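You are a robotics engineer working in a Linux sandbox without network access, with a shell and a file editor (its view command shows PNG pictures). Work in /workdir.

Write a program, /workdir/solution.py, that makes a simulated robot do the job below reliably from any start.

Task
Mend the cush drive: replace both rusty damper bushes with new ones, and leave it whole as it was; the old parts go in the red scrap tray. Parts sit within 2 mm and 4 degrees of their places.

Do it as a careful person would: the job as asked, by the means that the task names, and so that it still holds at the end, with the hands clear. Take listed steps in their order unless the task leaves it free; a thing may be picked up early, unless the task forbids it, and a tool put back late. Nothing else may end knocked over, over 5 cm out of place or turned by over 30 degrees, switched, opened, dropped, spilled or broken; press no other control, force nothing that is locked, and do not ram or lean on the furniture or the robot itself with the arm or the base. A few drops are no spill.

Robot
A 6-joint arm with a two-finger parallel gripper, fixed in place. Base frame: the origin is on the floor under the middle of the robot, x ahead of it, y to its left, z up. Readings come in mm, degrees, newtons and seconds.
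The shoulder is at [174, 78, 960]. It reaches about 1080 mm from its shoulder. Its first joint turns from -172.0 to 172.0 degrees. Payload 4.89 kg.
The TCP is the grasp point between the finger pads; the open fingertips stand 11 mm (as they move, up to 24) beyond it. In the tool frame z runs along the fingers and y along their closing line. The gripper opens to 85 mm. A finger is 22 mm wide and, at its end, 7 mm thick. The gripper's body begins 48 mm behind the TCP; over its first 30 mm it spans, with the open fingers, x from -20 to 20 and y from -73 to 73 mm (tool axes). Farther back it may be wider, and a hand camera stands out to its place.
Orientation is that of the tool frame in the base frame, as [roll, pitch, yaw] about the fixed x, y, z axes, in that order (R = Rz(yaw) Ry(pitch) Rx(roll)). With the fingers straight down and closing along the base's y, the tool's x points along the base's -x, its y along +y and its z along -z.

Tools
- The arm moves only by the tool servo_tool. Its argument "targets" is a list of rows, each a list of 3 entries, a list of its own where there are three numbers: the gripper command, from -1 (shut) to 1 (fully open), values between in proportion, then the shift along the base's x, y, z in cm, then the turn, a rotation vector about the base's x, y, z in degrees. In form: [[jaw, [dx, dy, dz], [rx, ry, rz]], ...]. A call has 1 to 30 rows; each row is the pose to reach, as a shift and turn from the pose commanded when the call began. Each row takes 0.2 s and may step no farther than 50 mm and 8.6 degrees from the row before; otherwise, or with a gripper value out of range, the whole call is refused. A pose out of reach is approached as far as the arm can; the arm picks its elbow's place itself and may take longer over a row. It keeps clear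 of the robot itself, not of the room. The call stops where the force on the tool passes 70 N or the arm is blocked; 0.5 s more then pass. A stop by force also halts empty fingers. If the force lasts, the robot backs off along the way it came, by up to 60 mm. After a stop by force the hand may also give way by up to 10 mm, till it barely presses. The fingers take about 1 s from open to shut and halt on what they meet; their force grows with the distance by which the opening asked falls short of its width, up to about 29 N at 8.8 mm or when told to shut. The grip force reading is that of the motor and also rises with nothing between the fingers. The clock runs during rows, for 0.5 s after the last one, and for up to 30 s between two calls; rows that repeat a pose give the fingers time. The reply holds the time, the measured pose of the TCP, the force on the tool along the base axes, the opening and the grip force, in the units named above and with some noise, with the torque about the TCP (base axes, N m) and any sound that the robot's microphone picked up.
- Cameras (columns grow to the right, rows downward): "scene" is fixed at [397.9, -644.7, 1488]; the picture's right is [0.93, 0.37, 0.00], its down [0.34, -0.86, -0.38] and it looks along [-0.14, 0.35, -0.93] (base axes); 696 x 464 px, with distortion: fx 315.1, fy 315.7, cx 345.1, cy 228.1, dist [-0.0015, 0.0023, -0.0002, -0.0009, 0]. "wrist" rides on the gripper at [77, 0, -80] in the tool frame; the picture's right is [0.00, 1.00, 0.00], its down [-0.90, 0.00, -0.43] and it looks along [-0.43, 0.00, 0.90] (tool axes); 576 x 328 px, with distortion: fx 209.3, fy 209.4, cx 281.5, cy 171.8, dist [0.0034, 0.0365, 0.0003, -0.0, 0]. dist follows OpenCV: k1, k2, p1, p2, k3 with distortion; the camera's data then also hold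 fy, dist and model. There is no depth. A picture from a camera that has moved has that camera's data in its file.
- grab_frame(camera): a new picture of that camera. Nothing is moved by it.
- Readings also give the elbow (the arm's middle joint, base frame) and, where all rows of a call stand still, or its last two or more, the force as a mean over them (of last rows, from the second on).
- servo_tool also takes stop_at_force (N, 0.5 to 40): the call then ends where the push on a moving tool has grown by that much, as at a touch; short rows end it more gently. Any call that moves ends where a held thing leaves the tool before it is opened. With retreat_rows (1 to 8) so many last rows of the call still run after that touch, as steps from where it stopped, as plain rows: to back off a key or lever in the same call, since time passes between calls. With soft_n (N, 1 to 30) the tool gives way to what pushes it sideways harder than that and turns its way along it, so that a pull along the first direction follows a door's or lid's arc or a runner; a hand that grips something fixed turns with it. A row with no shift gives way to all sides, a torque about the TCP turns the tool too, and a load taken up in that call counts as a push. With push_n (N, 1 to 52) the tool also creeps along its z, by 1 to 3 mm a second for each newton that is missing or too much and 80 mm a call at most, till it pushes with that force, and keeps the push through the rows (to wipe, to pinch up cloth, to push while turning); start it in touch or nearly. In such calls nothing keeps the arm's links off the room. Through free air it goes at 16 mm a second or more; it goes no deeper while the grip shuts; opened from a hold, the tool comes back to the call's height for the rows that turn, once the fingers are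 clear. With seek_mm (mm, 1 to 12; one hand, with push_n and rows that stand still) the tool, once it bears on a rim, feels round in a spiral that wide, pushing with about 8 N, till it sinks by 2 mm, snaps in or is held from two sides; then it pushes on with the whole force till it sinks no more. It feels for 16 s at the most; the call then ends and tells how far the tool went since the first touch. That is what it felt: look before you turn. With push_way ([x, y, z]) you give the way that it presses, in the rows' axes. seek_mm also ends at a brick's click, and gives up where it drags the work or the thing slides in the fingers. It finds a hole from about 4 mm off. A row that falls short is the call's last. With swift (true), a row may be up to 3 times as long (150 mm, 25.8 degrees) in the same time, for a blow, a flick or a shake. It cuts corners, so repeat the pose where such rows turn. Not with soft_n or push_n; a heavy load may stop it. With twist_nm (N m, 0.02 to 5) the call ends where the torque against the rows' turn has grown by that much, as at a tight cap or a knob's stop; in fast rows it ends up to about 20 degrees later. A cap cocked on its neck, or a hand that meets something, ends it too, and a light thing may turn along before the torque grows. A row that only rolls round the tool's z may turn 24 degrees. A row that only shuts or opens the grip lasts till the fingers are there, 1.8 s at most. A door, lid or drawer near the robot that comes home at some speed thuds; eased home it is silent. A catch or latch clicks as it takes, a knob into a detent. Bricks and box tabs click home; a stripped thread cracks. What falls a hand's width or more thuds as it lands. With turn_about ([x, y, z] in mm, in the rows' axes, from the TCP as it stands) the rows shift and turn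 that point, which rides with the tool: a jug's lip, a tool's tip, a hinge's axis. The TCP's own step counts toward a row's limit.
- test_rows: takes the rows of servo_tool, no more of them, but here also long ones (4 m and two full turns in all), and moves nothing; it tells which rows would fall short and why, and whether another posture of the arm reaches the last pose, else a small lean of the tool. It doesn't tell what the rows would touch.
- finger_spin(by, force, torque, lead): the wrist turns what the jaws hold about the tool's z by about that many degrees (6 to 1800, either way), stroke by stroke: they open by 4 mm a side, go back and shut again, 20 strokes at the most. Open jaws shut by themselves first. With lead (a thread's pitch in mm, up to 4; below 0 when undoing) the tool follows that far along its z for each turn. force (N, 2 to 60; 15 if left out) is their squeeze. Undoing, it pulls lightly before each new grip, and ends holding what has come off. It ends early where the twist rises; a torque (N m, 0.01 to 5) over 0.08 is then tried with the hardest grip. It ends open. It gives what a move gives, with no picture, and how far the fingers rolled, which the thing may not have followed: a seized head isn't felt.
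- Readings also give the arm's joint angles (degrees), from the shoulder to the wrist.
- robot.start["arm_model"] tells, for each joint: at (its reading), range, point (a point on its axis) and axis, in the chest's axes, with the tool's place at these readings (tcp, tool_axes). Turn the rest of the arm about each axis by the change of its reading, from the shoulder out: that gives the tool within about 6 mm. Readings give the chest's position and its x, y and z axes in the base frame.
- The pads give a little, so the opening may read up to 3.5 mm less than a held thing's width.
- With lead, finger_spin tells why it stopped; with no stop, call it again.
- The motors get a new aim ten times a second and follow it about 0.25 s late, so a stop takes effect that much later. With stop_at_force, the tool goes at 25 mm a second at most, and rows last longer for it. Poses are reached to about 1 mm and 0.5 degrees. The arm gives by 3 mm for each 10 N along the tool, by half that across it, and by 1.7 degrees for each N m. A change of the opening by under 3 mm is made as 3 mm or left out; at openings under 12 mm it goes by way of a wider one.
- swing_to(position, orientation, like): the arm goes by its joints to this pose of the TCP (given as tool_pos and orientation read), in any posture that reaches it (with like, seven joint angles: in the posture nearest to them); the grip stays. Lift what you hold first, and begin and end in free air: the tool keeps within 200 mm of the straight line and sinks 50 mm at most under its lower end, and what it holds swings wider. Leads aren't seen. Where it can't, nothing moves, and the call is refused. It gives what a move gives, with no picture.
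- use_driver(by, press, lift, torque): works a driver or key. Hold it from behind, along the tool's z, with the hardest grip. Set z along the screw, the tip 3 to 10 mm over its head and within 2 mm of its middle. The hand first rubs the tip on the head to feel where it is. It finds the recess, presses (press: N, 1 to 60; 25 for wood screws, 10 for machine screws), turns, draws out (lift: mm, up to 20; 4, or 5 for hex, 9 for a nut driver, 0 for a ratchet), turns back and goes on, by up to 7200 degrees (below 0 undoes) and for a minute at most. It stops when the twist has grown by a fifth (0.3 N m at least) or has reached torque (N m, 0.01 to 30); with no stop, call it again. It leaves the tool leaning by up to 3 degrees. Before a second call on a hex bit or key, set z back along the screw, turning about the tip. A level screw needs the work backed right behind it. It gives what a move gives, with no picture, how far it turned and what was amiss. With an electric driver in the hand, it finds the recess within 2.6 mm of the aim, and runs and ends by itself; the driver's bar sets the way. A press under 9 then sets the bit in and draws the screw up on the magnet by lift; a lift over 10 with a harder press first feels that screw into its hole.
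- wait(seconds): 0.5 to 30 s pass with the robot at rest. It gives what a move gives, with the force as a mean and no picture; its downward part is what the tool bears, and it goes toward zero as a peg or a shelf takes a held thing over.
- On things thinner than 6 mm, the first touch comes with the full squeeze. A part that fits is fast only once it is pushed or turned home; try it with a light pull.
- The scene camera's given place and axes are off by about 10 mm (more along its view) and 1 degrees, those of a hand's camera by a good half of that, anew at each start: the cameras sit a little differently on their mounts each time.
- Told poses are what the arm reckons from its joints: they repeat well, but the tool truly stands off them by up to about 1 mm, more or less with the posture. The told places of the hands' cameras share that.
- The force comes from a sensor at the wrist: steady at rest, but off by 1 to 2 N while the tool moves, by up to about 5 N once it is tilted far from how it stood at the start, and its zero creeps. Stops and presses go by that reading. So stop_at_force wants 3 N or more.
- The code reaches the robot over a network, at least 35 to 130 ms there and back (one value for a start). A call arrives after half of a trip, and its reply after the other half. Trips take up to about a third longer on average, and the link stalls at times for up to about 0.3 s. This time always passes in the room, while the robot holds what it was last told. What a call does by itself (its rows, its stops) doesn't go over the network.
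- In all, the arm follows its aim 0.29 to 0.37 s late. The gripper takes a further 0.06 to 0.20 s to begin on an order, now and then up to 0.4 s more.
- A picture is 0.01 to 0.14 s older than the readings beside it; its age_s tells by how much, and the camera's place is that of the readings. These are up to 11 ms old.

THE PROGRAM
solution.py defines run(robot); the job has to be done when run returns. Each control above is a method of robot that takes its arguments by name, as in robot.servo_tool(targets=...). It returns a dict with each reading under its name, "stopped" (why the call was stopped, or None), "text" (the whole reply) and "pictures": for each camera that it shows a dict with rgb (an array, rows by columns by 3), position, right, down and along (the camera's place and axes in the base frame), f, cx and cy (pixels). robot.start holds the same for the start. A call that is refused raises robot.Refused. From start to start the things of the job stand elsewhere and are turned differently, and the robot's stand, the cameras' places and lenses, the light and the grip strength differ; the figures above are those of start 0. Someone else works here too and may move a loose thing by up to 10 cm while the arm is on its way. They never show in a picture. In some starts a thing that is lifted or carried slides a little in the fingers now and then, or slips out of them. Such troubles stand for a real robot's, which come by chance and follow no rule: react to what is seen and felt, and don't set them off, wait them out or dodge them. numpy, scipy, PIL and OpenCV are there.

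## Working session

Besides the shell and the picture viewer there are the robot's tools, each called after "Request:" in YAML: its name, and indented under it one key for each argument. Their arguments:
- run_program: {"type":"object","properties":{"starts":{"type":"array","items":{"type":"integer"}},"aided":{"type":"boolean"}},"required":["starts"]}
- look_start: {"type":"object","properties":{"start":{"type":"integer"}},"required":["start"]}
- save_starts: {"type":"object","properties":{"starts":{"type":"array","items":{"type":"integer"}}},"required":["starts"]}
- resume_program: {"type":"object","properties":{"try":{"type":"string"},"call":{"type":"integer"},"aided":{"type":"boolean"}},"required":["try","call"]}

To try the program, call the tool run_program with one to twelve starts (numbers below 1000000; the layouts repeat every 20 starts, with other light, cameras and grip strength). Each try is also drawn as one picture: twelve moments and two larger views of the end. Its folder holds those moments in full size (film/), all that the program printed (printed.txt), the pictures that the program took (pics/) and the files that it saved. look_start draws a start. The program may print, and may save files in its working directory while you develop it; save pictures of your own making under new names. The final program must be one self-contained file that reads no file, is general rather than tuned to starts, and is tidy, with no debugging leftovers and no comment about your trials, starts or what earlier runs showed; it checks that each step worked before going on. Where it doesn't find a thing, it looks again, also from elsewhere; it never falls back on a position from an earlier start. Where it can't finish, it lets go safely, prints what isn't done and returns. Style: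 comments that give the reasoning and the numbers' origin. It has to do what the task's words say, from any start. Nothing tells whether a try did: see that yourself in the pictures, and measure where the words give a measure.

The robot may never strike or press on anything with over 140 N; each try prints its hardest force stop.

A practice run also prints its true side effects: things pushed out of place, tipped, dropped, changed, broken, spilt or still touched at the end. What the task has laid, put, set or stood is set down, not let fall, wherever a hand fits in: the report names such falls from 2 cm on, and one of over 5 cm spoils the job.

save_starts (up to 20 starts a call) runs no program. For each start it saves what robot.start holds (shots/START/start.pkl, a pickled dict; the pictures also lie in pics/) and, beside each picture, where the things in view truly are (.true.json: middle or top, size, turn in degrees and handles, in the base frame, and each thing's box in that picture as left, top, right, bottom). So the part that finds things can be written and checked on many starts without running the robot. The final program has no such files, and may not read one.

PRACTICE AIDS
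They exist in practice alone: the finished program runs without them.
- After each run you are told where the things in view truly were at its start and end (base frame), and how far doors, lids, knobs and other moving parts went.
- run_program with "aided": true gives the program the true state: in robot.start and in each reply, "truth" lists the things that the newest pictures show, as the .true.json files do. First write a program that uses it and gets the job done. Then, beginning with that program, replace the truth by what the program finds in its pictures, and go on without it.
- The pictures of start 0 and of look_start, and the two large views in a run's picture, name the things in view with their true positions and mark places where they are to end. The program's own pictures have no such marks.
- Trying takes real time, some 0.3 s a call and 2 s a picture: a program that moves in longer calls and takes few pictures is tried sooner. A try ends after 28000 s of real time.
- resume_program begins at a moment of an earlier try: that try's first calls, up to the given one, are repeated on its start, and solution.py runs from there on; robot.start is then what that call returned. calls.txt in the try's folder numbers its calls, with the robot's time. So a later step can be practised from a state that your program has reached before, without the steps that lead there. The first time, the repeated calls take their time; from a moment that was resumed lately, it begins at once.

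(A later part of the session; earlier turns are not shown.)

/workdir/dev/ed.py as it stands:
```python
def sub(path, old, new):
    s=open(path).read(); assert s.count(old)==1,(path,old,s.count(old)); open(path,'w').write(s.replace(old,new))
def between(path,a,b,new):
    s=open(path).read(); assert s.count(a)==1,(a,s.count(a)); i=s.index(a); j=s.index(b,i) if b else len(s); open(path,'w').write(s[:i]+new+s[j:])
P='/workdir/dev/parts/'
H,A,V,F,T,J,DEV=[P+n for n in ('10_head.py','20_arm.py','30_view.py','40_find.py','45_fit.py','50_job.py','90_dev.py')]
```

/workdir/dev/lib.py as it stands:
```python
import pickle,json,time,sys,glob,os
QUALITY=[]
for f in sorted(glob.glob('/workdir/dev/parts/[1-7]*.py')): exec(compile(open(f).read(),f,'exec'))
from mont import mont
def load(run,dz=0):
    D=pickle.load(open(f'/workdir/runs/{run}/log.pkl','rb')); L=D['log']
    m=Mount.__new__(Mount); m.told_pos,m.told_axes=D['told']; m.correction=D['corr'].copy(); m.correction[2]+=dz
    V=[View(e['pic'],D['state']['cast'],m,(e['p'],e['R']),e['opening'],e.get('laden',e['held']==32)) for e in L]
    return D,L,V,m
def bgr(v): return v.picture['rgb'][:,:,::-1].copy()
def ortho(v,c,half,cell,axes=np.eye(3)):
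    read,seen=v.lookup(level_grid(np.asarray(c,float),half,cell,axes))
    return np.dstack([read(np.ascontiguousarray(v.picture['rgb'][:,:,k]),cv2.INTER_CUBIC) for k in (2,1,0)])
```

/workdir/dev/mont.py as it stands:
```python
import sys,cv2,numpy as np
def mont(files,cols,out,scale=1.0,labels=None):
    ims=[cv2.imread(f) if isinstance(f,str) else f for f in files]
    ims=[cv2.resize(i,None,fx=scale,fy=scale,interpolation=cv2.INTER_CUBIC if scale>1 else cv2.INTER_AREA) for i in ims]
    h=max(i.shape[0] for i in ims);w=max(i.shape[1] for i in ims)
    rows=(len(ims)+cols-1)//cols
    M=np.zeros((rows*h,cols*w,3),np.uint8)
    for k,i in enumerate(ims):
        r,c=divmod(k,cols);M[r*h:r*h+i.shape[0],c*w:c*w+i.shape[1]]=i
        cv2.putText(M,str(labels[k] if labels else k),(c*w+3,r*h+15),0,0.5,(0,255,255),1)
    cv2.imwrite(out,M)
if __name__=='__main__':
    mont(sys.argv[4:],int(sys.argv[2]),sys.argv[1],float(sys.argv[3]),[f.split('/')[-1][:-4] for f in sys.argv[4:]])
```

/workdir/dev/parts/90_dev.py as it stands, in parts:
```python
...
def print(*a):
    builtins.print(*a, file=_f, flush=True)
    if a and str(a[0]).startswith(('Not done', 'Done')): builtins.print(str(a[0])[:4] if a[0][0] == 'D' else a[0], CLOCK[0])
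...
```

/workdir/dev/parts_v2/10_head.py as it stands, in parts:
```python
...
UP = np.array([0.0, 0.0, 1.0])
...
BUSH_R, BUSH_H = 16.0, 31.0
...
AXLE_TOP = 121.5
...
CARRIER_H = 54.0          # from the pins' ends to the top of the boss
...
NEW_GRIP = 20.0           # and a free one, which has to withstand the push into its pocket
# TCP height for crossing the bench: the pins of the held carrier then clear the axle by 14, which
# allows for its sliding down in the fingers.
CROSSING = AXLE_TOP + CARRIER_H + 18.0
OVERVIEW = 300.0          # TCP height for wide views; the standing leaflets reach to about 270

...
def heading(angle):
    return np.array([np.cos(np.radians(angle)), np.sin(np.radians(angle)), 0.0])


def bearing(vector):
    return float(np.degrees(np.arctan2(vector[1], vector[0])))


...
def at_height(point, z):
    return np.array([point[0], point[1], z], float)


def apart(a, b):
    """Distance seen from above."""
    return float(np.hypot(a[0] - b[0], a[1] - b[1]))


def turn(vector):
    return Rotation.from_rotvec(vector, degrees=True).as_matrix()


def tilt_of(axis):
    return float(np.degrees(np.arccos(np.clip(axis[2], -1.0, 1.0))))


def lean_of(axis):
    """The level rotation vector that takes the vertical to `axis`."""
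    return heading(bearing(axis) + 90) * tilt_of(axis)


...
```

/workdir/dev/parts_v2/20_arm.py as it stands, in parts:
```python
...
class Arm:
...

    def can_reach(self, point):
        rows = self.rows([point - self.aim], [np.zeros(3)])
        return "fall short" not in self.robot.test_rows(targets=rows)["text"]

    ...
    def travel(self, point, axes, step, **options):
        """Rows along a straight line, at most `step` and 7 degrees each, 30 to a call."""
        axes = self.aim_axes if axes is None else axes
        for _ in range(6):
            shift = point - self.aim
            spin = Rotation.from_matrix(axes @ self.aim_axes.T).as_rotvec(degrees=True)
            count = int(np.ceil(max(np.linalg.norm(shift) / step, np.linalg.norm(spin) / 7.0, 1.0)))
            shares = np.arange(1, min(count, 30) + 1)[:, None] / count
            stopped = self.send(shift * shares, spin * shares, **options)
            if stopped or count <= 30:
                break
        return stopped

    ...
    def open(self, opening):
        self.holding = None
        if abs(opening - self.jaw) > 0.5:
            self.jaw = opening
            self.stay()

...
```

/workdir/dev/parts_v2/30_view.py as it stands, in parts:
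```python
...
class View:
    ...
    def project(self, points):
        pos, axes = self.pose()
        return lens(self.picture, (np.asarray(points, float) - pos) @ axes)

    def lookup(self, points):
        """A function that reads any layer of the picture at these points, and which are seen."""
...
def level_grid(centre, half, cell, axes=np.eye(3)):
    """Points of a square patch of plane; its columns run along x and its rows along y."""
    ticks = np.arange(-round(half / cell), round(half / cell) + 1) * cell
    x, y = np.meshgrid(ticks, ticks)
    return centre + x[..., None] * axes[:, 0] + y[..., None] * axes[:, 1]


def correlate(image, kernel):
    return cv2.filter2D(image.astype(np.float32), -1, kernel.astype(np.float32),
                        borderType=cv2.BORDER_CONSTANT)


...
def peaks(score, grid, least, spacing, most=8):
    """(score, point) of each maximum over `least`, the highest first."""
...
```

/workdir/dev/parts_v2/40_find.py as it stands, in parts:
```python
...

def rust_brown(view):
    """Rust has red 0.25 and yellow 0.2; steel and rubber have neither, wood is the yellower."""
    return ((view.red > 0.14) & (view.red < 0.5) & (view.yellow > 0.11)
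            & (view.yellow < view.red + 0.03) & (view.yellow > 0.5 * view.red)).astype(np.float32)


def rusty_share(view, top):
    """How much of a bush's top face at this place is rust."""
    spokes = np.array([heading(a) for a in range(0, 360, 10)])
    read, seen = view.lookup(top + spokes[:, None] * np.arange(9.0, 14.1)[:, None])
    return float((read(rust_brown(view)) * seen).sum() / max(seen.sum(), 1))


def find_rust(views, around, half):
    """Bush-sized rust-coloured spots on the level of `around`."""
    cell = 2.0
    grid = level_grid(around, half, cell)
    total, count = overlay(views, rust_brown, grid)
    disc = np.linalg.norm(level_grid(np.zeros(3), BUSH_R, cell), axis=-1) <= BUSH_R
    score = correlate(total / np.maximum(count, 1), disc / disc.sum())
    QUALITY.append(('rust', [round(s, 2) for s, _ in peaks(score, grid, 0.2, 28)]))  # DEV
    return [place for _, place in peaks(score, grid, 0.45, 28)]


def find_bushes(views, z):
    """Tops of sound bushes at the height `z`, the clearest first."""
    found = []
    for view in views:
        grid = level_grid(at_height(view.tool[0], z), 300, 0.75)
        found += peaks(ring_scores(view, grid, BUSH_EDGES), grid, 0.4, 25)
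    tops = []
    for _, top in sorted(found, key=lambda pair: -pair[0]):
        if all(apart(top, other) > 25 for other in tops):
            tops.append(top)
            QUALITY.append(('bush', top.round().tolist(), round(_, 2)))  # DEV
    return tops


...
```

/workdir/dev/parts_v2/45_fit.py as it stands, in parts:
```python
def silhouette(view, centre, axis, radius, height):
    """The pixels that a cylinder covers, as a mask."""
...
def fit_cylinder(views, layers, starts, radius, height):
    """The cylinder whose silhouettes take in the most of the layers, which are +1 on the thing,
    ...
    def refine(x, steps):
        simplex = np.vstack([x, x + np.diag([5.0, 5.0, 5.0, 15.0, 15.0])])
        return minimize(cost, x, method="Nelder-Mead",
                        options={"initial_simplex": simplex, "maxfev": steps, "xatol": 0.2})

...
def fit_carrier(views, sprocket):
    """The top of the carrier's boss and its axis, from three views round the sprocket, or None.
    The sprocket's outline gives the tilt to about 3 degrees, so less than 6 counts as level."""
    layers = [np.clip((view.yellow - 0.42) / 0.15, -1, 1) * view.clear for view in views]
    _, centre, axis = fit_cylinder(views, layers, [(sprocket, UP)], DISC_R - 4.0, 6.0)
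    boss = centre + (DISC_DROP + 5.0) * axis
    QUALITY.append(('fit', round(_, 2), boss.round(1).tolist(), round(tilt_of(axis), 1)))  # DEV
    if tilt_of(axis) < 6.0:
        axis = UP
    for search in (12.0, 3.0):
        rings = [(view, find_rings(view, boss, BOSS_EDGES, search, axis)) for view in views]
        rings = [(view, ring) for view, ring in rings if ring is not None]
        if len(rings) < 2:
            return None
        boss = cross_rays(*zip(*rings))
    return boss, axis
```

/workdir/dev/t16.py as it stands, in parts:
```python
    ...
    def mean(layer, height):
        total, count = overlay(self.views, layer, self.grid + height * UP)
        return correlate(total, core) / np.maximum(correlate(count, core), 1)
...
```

View /workdir/dev/a.png

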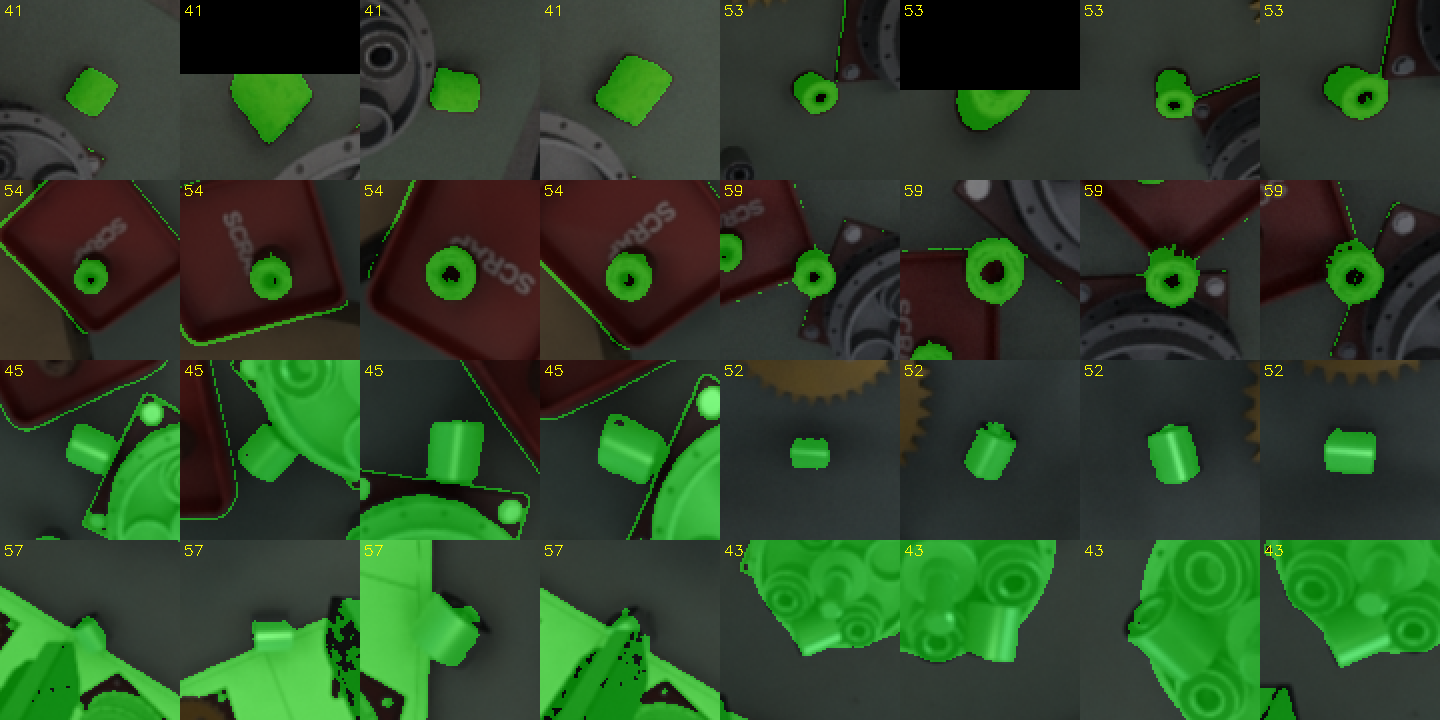

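```bash
cd /workdir/dev && python3 - <<'E'
from ed import *
# ---- head
sub(H,'''OVERVIEW = 300.0 ''','''HEADROOM = 16.0           # under a carried part: it may slide down in the fingers by about 10
OVERVIEW = 300.0 ''')
sub(H,'''# TCP height for crossing the bench: the pins of the held carrier then clear the axle by 14, which
# allows for its sliding down in the fingers.
CROSSING = AXLE_TOP + CARRIER_H + 18.0
''','''CROSSING = 195.0          # TCP height for the empty hand; it is also that of the carrier over the axle
''')
# ---- arm
sub(A,'''    def can_reach(self, point):
        rows = self.rows([point - self.aim], [np.zeros(3)])
''','''    def spin_to(self, axes):
        return Rotation.from_matrix(axes @ self.aim_axes.T).as_rotvec(degrees=True)

    def can_reach(self, point, axes):
        rows = self.rows([point - self.aim], [self.spin_to(axes)])
''')
sub(A,'''            shift = point - self.aim
            spin = Rotation.from_matrix(axes @ self.aim_axes.T).as_rotvec(degrees=True)
''','''            shift, spin = point - self.aim, self.spin_to(axes)
''')
# ---- find
between(F,'def rust_brown(view):','def rusty_share','''def rust_brown(view):
    """Rust has red 0.25 to 0.6 and over half as much yellow; steel and rubber have neither, and
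    wood is the yellower."""
    return ((view.red > 0.14) & (view.red < 0.7) & (view.yellow > 0.11)
            & (view.yellow < view.red + 0.03) & (view.yellow > 0.5 * view.red)).astype(np.float32)


def steel_grey(view):
    """Less than half of the bench's green, and neither warm nor cold."""
    return ((abs(view.yellow - view.red) < 0.13)
            & (abs(view.yellow + view.red) < 0.24)).astype(np.float32)


''')
between(F,'def find_rust(views','def find_bushes','''def find_spots(view, layer, around, half, least):
    """(score, place) of bush-sized spots in a layer of the view, on the level of `around`. The
    score is the share of the spot that is filled, less that of its surroundings."""
    cell = 2.0
    grid = level_grid(around, half, cell)
    read, seen = view.lookup(grid)
    radius = np.linalg.norm(level_grid(np.zeros(3), 2 * BUSH_R, cell), axis=-1)
    spot, ring = radius <= BUSH_R, (radius > 1.6 * BUSH_R) & (radius <= 2 * BUSH_R)
    score = correlate(read(layer) * seen, spot / spot.sum() - ring / ring.sum())
    QUALITY.append(('spots', [round(s, 2) for s, _ in peaks(score, grid, 0.2, 28)]))  # DEV
    return peaks(score, grid, least, 28)


''')
# ---- fit
open(T,'a').write('')
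sub(T,'''    return boss, axis

''','''    return boss, axis


def fit_bush(views, layers, guesses):
    """(fill, centre, axis) of a bush that may stand or lie at one of the guessed centres."""
    axes = [UP] + [heading(angle) for angle in range(0, 180, 45)]
    starts = [(centre, axis) for centre in guesses for axis in axes]
    fill, centre, axis = fit_cylinder(views, layers, starts, BUSH_R, BUSH_H)
    QUALITY.append(('stray', round(fill, 2), centre.round(1).tolist(), round(tilt_of(axis)), round(bearing(axis))))  # DEV
    return fill, centre, axis if axis[2] > 0 else -axis

''')
E
cat > t21.py <<'E'
from lib import *
for s in (41,53,54,59,45,52,57,43):
    D,L,V,m=load(f'014_start{s}'); drive=D['state']['drive']
    tr=[t for e in L[-4:] for t in (e['truth'] or []) if 'bush' in t['name'] and t['tilt']>5]
    if not tr: tr=[t for e in L[-4:] for t in (e['truth'] or []) if 'rusty' in t['name'] and np.hypot(*(np.array(t['centre'])-drive)[:2])>60]
    t=tr[-1]; c=np.array(t['centre']); rusty='rusty' in t['name']
    def layer(v):
        if rusty: return (2*rust_brown(v)-1)*v.clear
        hub=silhouette(v,drive+42*UP,UP,70,84)|silhouette(v,drive+100*UP,UP,10,46)
        return np.where(hub,np.minimum(2*steel_grey(v)-1,0),2*steel_grey(v)-1)*v.clear
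    QUALITY.clear()
    sp=find_spots(V[-4],np.maximum(layer(V[-4]),0),at_height(c,drive[2]+16),300,0.3)
    print(s,'truth',c,t['tilt'],t['yaw'],[(round(a,2),round(apart(b,c))) for a,b in sp])
    t0=time.time(); g=min(sp,key=lambda p:apart(p[1],c))[1] if sp else c
    f,cc,ax=fit_bush(V[-3:],[layer(v) for v in V[-3:]],[g]); print('    ',round(f,2),(cc-c).round(1),round(tilt_of(ax)),round(bearing(ax)),round(time.time()-t0,1))
E
python3 t21.py
```

```text
41 truth [432. 336. 756.] 90 -90.0 [(1.0, 0), (0.91, 242)]
     0.81 [-1.2  0.1 -1.5] 78 -178 0.5
53 truth [800. 106. 755.] 180 20.0 [(0.9, 4), (0.88, 211)]
     0.78 [-0.2  1.4  0. ] 24 -131 0.4
54 truth [ 728. -130.  759.] 0 -56.0 [(0.96, 127), (0.88, 6)]
     0.4 [ 3.7 -0.8 -2.6] 14 158 0.4
59 truth [566. 211. 781.] 0 -52.0 [(0.92, 73), (0.89, 13)]
     0.61 [ 0.7  2.4 -2.4] 8 -124 0.4
45 truth [298. 595. 756.] 90 50.0 [(0.96, 100), (0.91, 4), (0.83, 290), (0.73, 235), (0.72, 333), (0.7, 298), (0.63, 210), (0.63, 287)]
     0.79 [-1.4 -0.   1. ] 79 140 0.4
52 truth [452. 433. 756.] 90 -134.0 [(0.98, 136), (0.95, 2), (0.79, 334), (0.72, 400), (0.59, 309), (0.54, 232), (0.52, 214), (0.51, 197)]
     0.78 [-1.  -0.6  0.7] 7 -138 0.5
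57 truth [ 747. -361.  756.] 90 -85.0 [(0.88, 197), (0.7, 4), (0.7, 67), (0.68, 343), (0.68, 45), (0.67, 151), (0.62, 295), (0.62, 171)]
     0.76 [-94.5  54.7 221.6] 36 86 0.8
43 truth [632. 209. 820.] 60 168.0 [(0.79, 369), (0.75, 327), (0.72, 305), (0.63, 242), (0.63, 190), (0.62, 372), (0.6, 289), (0.58, 217)]
     0.6 [ 93.5 -14.9  52.9] 62 -124 0.5
```

```bash
cd /workdir/dev && cat > t22.py <<'E'
from lib import *
def edge_field(view, blur=1.0):
    logs = np.log(cv2.GaussianBlur(view.picture["rgb"].astype(np.float32), (0, 0), 0.8) + 6.0)
    dy, dx = np.gradient(logs, axis=(0, 1))
    size = (dx * dx + dy * dy).sum(2) + EPS
    return [cv2.GaussianBlur(part.sum(2) / size * view.clear, (0, 0), blur) for part in (dx * dx - dy * dy, 2 * dx * dy)]
def outline(view, centre, axis):
    eye = view.pose()[0] - centre
    axis = axis * np.copysign(1.0, axis @ eye)
    side = np.cross(axis, eye); side /= np.linalg.norm(side) + 1e-9
    angles = np.radians(np.arange(7.5, 360, 15.0))[:, None]
    spokes = np.cos(angles) * side + np.sin(angles) * np.cross(side, axis)
    round_ = np.cross(axis, spokes) * np.radians(15.0)
    front = spokes @ eye > BUSH_R
    face = np.full(len(spokes), axis @ eye > BUSH_H / 2)
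    end = axis * BUSH_H / 2
    points = [(end + BUSH_R * spokes)[front | face], (BUSH_R * spokes - end)[front], (end + 6.7 * spokes)[face]]
    steps = [BUSH_R * round_[front | face], BUSH_R * round_[front], 6.7 * round_[face]]
    for spoke in spokes[front != np.roll(front, 1)]:
        spoke = turn(-7.5 * np.cross(side, np.cross(side, axis))) @ spoke if 0 else spoke
    if front.any():
        across = np.cross(side, axis); k = BUSH_R / max(across @ eye, BUSH_R)
        for sign in (-1, 1):
            points.append(BUSH_R * (k * across + sign * np.sqrt(1 - k * k) * side) + np.linspace(-end, end, 10)[1:-1])
            steps.append(np.tile(end * 2 / 9, (8, 1)))
    return np.vstack(points), np.vstack(steps)
def edge_score(views, fields, centres, axis):
    total = 0.0
    for view, field in zip(views, fields):
        centre = centres.mean(0)
        points, steps = outline(view, centre, axis)
        du, dv = (view.project(centre + points + steps) - view.project(centre + points)).T
        length = np.hypot(du, dv) + 1e-6
        read, _ = view.lookup(centres[:, None] + points)
        total = total + (read(field[0]) @ ((dv * dv - du * du) / length) - read(field[1]) @ (2 * du * dv / length)) / length.sum()
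    return total / len(views)
def fit_bush2(views, guesses, half=14):
    fields = [edge_field(v) for v in views]
    axes = [UP] + [turn(t * heading(a)) @ UP for t, n, span in ((30, 6, 360), (60, 12, 360), (90, 9, 180)) for a in np.arange(n) * span / n]
    found = []
    for g in guesses:
        centres = level_grid(g, half, 2.0).reshape(-1, 3)
        for axis in axes:
            s = edge_score(views, fields, centres, axis)
            found.append((s.max(), centres[s.argmax()], axis))
    found.sort(key=lambda f: -f[0])
    pose = lambda x: (x[:3], turn([x[3], x[4], 0.0]) @ UP)
    fits = []
    for _, c, a in found[:6]:
        x = np.concatenate([c, lean_of(a)[:2]])
        r = minimize(lambda x: -edge_score(views, fields, x[None, :3], pose(x)[1])[0], x, method='Nelder-Mead', options=dict(initial_simplex=np.vstack([x, x + np.diag([2, 2, 4, 10, 10.])]), maxfev=150))
        fits.append((-r.fun, *pose(r.x)))
    fits.sort(key=lambda f: -f[0])
    return fits
ims=[]
EPS=float(sys.argv[1]) if len(sys.argv)>1 else 0.003
for s in (41,53,54,59,45,52,57,43):
    D,L,V,m=load(f'014_start{s}'); drive=D['state']['drive']
    tr=[t for e in L[-4:] for t in (e['truth'] or []) if 'bush' in t['name'] and t['tilt']>5]
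    if not tr: tr=[t for e in L[-4:] for t in (e['truth'] or []) if 'rusty' in t['name'] and np.hypot(*(np.array(t['centre'])-drive)[:2])>60]
    t=tr[-1]; c=np.array(t['centre'])
    t0=time.time()
    G=[c+[5,-6,0]] if s!=43 else [drive+46*heading(a)+z*UP for a in range(0,360,30) for z in (80,87)]
    fits=fit_bush2(V[-3:],G)
    print(s,t['tilt'],t['yaw'],round(time.time()-t0,1),[(round(f,2),(cc-c).round(1).tolist(),round(tilt_of(ax)),round(bearing(ax))) for f,cc,ax in fits[:1]+fits[-1:]])
    # decoys
    G=[c+70*heading(a) for a in (0,120,240)]
    print('     decoy',[round(fit_bush2(V[-3:],[g])[0][0],2) for g in G])
    for v in V[-3:]:
        f,cc,ax=fits[0]; im=cv2.resize(bgr(v),None,fx=2,fy=2,interpolation=cv2.INTER_CUBIC)
        for u in v.project(cc+outline(v,cc,ax)[0]): cv2.circle(im,(int(u[0]*2+1),int(u[1]*2+1)),1,(0,255,255),-1)
        u=v.project(c); im=cv2.copyMakeBorder(im,100,100,100,100,cv2.BORDER_CONSTANT); x=int(np.clip(u[0],0,575)*2);y=int(np.clip(u[1],0,327)*2)
        ims.append(im[y:y+200,x:x+200])
mont(ims,6,'a.png',1,None)
E
python3 t22.py
```

```text
41 90 -90.0 1.3 [(np.float64(0.68), [0.8, -1.5, 0.7], 87, -180), (np.float64(0.39), [0.2, -5.9, 0.7], 31, 78)]
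     decoy [np.float64(0.42), np.float64(0.1), np.float64(0.26)]
53 180 20.0 1.2 [(np.float64(0.61), [0.4, 1.4, -1.6], 0, -71), (np.float64(0.41), [-1.7, -3.4, 3.3], 75, 62)]
     decoy [np.float64(0.11), np.float64(0.21), np.float64(0.22)]
54 0 -56.0 1.3 [(np.float64(0.69), [0.3, 1.0, 1.1], 3, -163), (np.float64(0.5), [5.2, -5.0, 6.5], 59, -56)]
     decoy [np.float64(0.34), np.float64(0.45), np.float64(0.42)]
59 0 -52.0 1.2 [(np.float64(0.68), [0.6, 1.0, -2.6], 4, -156), (np.float64(0.6), [1.3, 7.3, -1.1], 27, -103)]
     decoy [np.float64(0.33), np.float64(0.33), np.float64(0.32)]
45 90 50.0 1.3 [(np.float64(0.58), [0.6, -1.1, -0.4], 87, -41), (np.float64(0.37), [1.6, 0.5, 1.1], 3, 111)]
     decoy [np.float64(0.26), np.float64(0.38), np.float64(0.41)]
52 90 -134.0 1.3 [(np.float64(0.45), [5.3, 6.3, 18.4], 86, 47), (np.float64(0.27), [-1.0, 0.7, 0.3], 5, 2)]
     decoy [np.float64(0.17), np.float64(0.27), np.float64(0.3)]
57 90 -85.0 1.3 [(np.float64(0.38), [-0.9, 1.4, -0.3], 89, 6), (np.float64(0.26), [-1.1, 5.9, 1.4], 4, -175)]
     decoy [np.float64(0.26), np.float64(0.2), np.float64(0.28)]
43 60 168.0 3.4 [(np.float64(0.65), [-78.4, -27.4, -14.6], 9, -4), (np.float64(0.52), [-0.8, 0.1, -0.9], 61, -51)]
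     decoy [np.float64(0.18), np.float64(0.3), np.float64(0.23)]
```

View /workdir/dev/a.png

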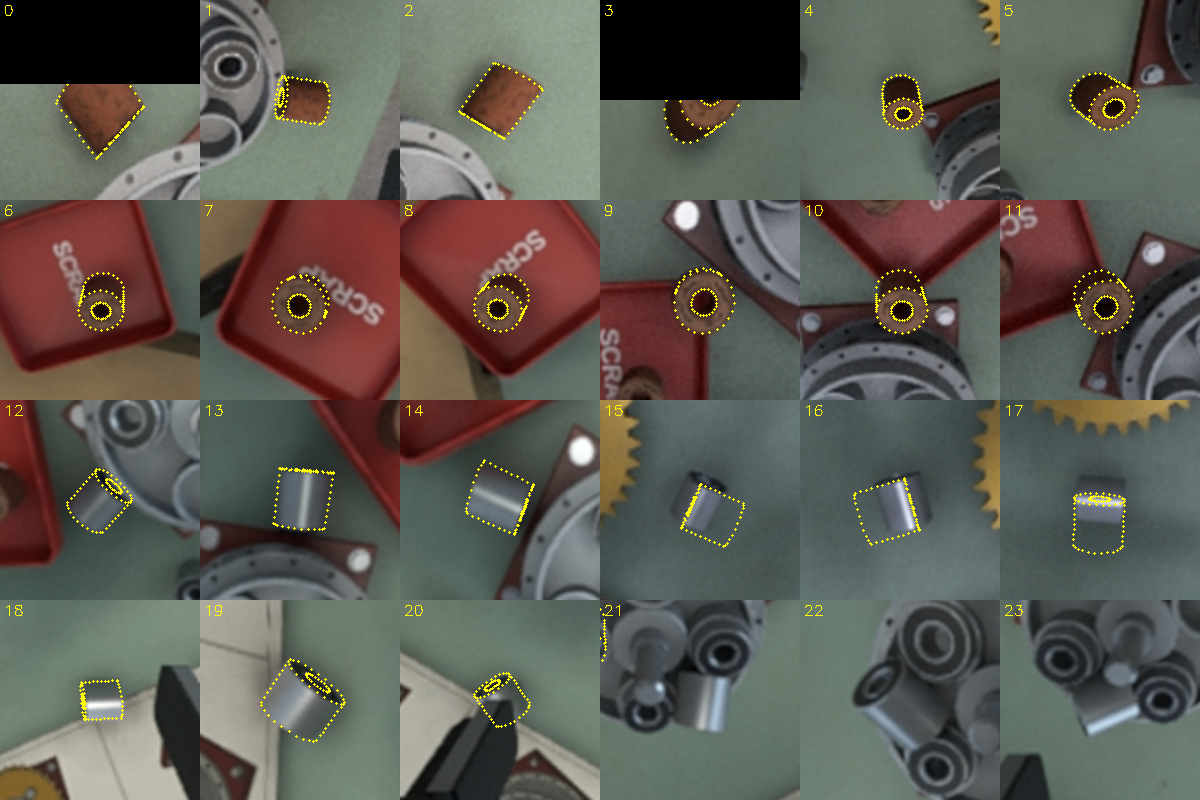

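```bash
cd /workdir/dev && python3 - <<'E'
from ed import *
between('t22.py','def outline(','def edge_score','''def outline(view, centre, axis):
    eye = view.pose()[0] - centre
    end = axis * np.copysign(BUSH_H / 2, axis @ eye)
    side = np.cross(axis, eye) + 1e-6
    side /= np.linalg.norm(side)
    front = np.cross(side, axis)
    def arc(radius, angles):
        spokes = np.cos(angles)[:, None] * front + np.sin(angles)[:, None] * side
        return radius * spokes, radius * np.cross(axis, spokes) * (angles[1] - angles[0])
    limit = np.arccos(BUSH_R / max(front @ eye, BUSH_R))
    rim, along = arc(BUSH_R, np.linspace(-limit, limit, 11))
    parts = [(rim - end, along)]
    if end @ (eye - end) > 0:
        for radius, count in ((BUSH_R, 24), (6.7, 12)):
            ring, steps = arc(radius, np.arange(count) * 2 * np.pi / count)
            parts.append((ring + end, steps))
    else:
        parts.append((rim + end, along))
    for point, weight in zip(rim[[0, 3, 5, 7, 10]], (1.0, W, W, W, 1.0)):
        parts.append((point + np.linspace(-0.8, 0.8, 7)[:, None] * end, np.tile(end * weight * 2 / 7, (7, 1))))
    return map(np.vstack, zip(*parts))
''')
sub('t22.py',"outline(v,cc,ax)[0]","next(outline(v,cc,ax))")
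sub('t22.py',"EPS=float(","W=float(sys.argv[2]); EPS=float(")
sub('t22.py',"            found.append((s.max()","            s = s * (np.linalg.norm(centres[:, None] - SEATS, axis=-1).min(1) > 24)\n            found.append((s.max()")
sub('t22.py',"    t0=time.time()\n","    t0=time.time(); SEATS=np.array([drive+42*heading(D['state']['pins']+90*i)+67*UP for i in range(4)])\n")
sub('t22.py',"pose(x)[1])[0], x,","pose(x)[1])[0] + ((x[2]-c[2])/30)**2, x,")
sub('t22.py',"(round(f,2),(cc","(round(float(f),2),(cc"); sub('t22.py',"round(fit_bush2(V[-3:],[g])[0][0],2)","round(float(fit_bush2(V[-3:],[g])[0][0]),2)")
E
python3 t22.py 0.003 0.4 | paste - -; python3 t22.py 0.001 0.4 | paste - -
```

```text
41 90 -90.0 0.9 [(0.6, [0.7, -1.3, 0.2], 93, 0), (0.36, [1.1, -2.2, 1.6], 31, -87)]	     decoy [0.36, 0.08, 0.22]
53 180 20.0 0.9 [(0.55, [0.3, 0.9, -0.6], 2, -155), (0.35, [0.1, -1.7, -0.5], 83, -32)]	     decoy [0.07, 0.16, 0.15]
54 0 -56.0 0.9 [(0.65, [0.6, 0.6, 0.8], 3, 168), (0.52, [2.7, -7.0, 1.0], 32, 108)]	     decoy [0.26, 0.36, 0.32]
59 0 -52.0 0.9 [(0.64, [0.4, 0.9, -1.9], 3, -148), (0.57, [1.4, 5.8, -0.6], 23, -107)]	     decoy [0.2, 0.2, 0.21]
45 90 50.0 0.9 [(0.54, [1.2, -0.6, -0.4], 87, -40), (0.32, [6.8, 4.6, 1.1], 34, -142)]	     decoy [0.2, 0.21, 0.3]
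52 90 -134.0 0.9 [(0.45, [-1.5, -1.9, 0.7], 88, -45), (0.23, [7.8, 6.3, 2.5], 53, -140)]	     decoy [0.08, 0.18, 0.22]
57 90 -85.0 0.9 [(0.36, [-0.8, 1.1, -0.6], 90, 6), (0.22, [-2.6, 7.6, -0.7], 35, 106)]	     decoy [0.16, 0.13, 0.24]
43 60 168.0 2.3 [(0.52, [-1.2, -0.0, -0.5], 61, -52), (0.28, [-43.8, 39.5, -2.5], 64, 86)]	     decoy [0.1, 0.2, 0.19]
41 90 -90.0 0.9 [(0.63, [0.8, -1.4, 0.5], 93, 0), (0.39, [1.4, -2.8, 2.1], 31, -88)]	     decoy [0.39, 0.09, 0.23]
53 180 20.0 0.9 [(0.57, [0.4, 0.8, -0.4], 3, -161), (0.35, [-0.5, -1.7, -1.0], 89, -26)]	     decoy [0.03, 0.17, 0.17]
54 0 -56.0 0.9 [(0.69, [0.7, 0.6, 0.6], 3, 168), (0.55, [2.5, -7.3, 0.9], 32, 106)]	     decoy [0.28, 0.4, 0.32]
59 0 -52.0 0.9 [(0.66, [0.3, 0.7, -1.6], 3, -155), (0.6, [4.0, 3.2, -2.0], 20, -143)]	     decoy [0.23, 0.23, 0.23]
45 90 50.0 0.9 [(0.61, [1.1, -0.6, -0.6], 87, -40), (0.35, [6.8, 6.9, 2.7], 79, -129)]	     decoy [0.26, 0.26, 0.3]
52 90 -134.0 0.9 [(0.52, [-1.9, -1.2, 0.5], 92, -45), (0.27, [7.9, 6.5, 1.8], 85, 50)]	     decoy [0.1, 0.2, 0.28]
57 90 -85.0 0.9 [(0.42, [-0.9, 1.1, -0.6], 90, 6), (0.24, [-4.8, 5.8, -0.3], 53, 91)]	     decoy [0.18, 0.16, 0.25]
43 60 168.0 2.3 [(0.56, [-0.8, 0.1, -0.6], 61, -52), (0.28, [-44.1, 39.6, -2.5], 64, 86)]	     decoy [0.09, 0.22, 0.23]
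```

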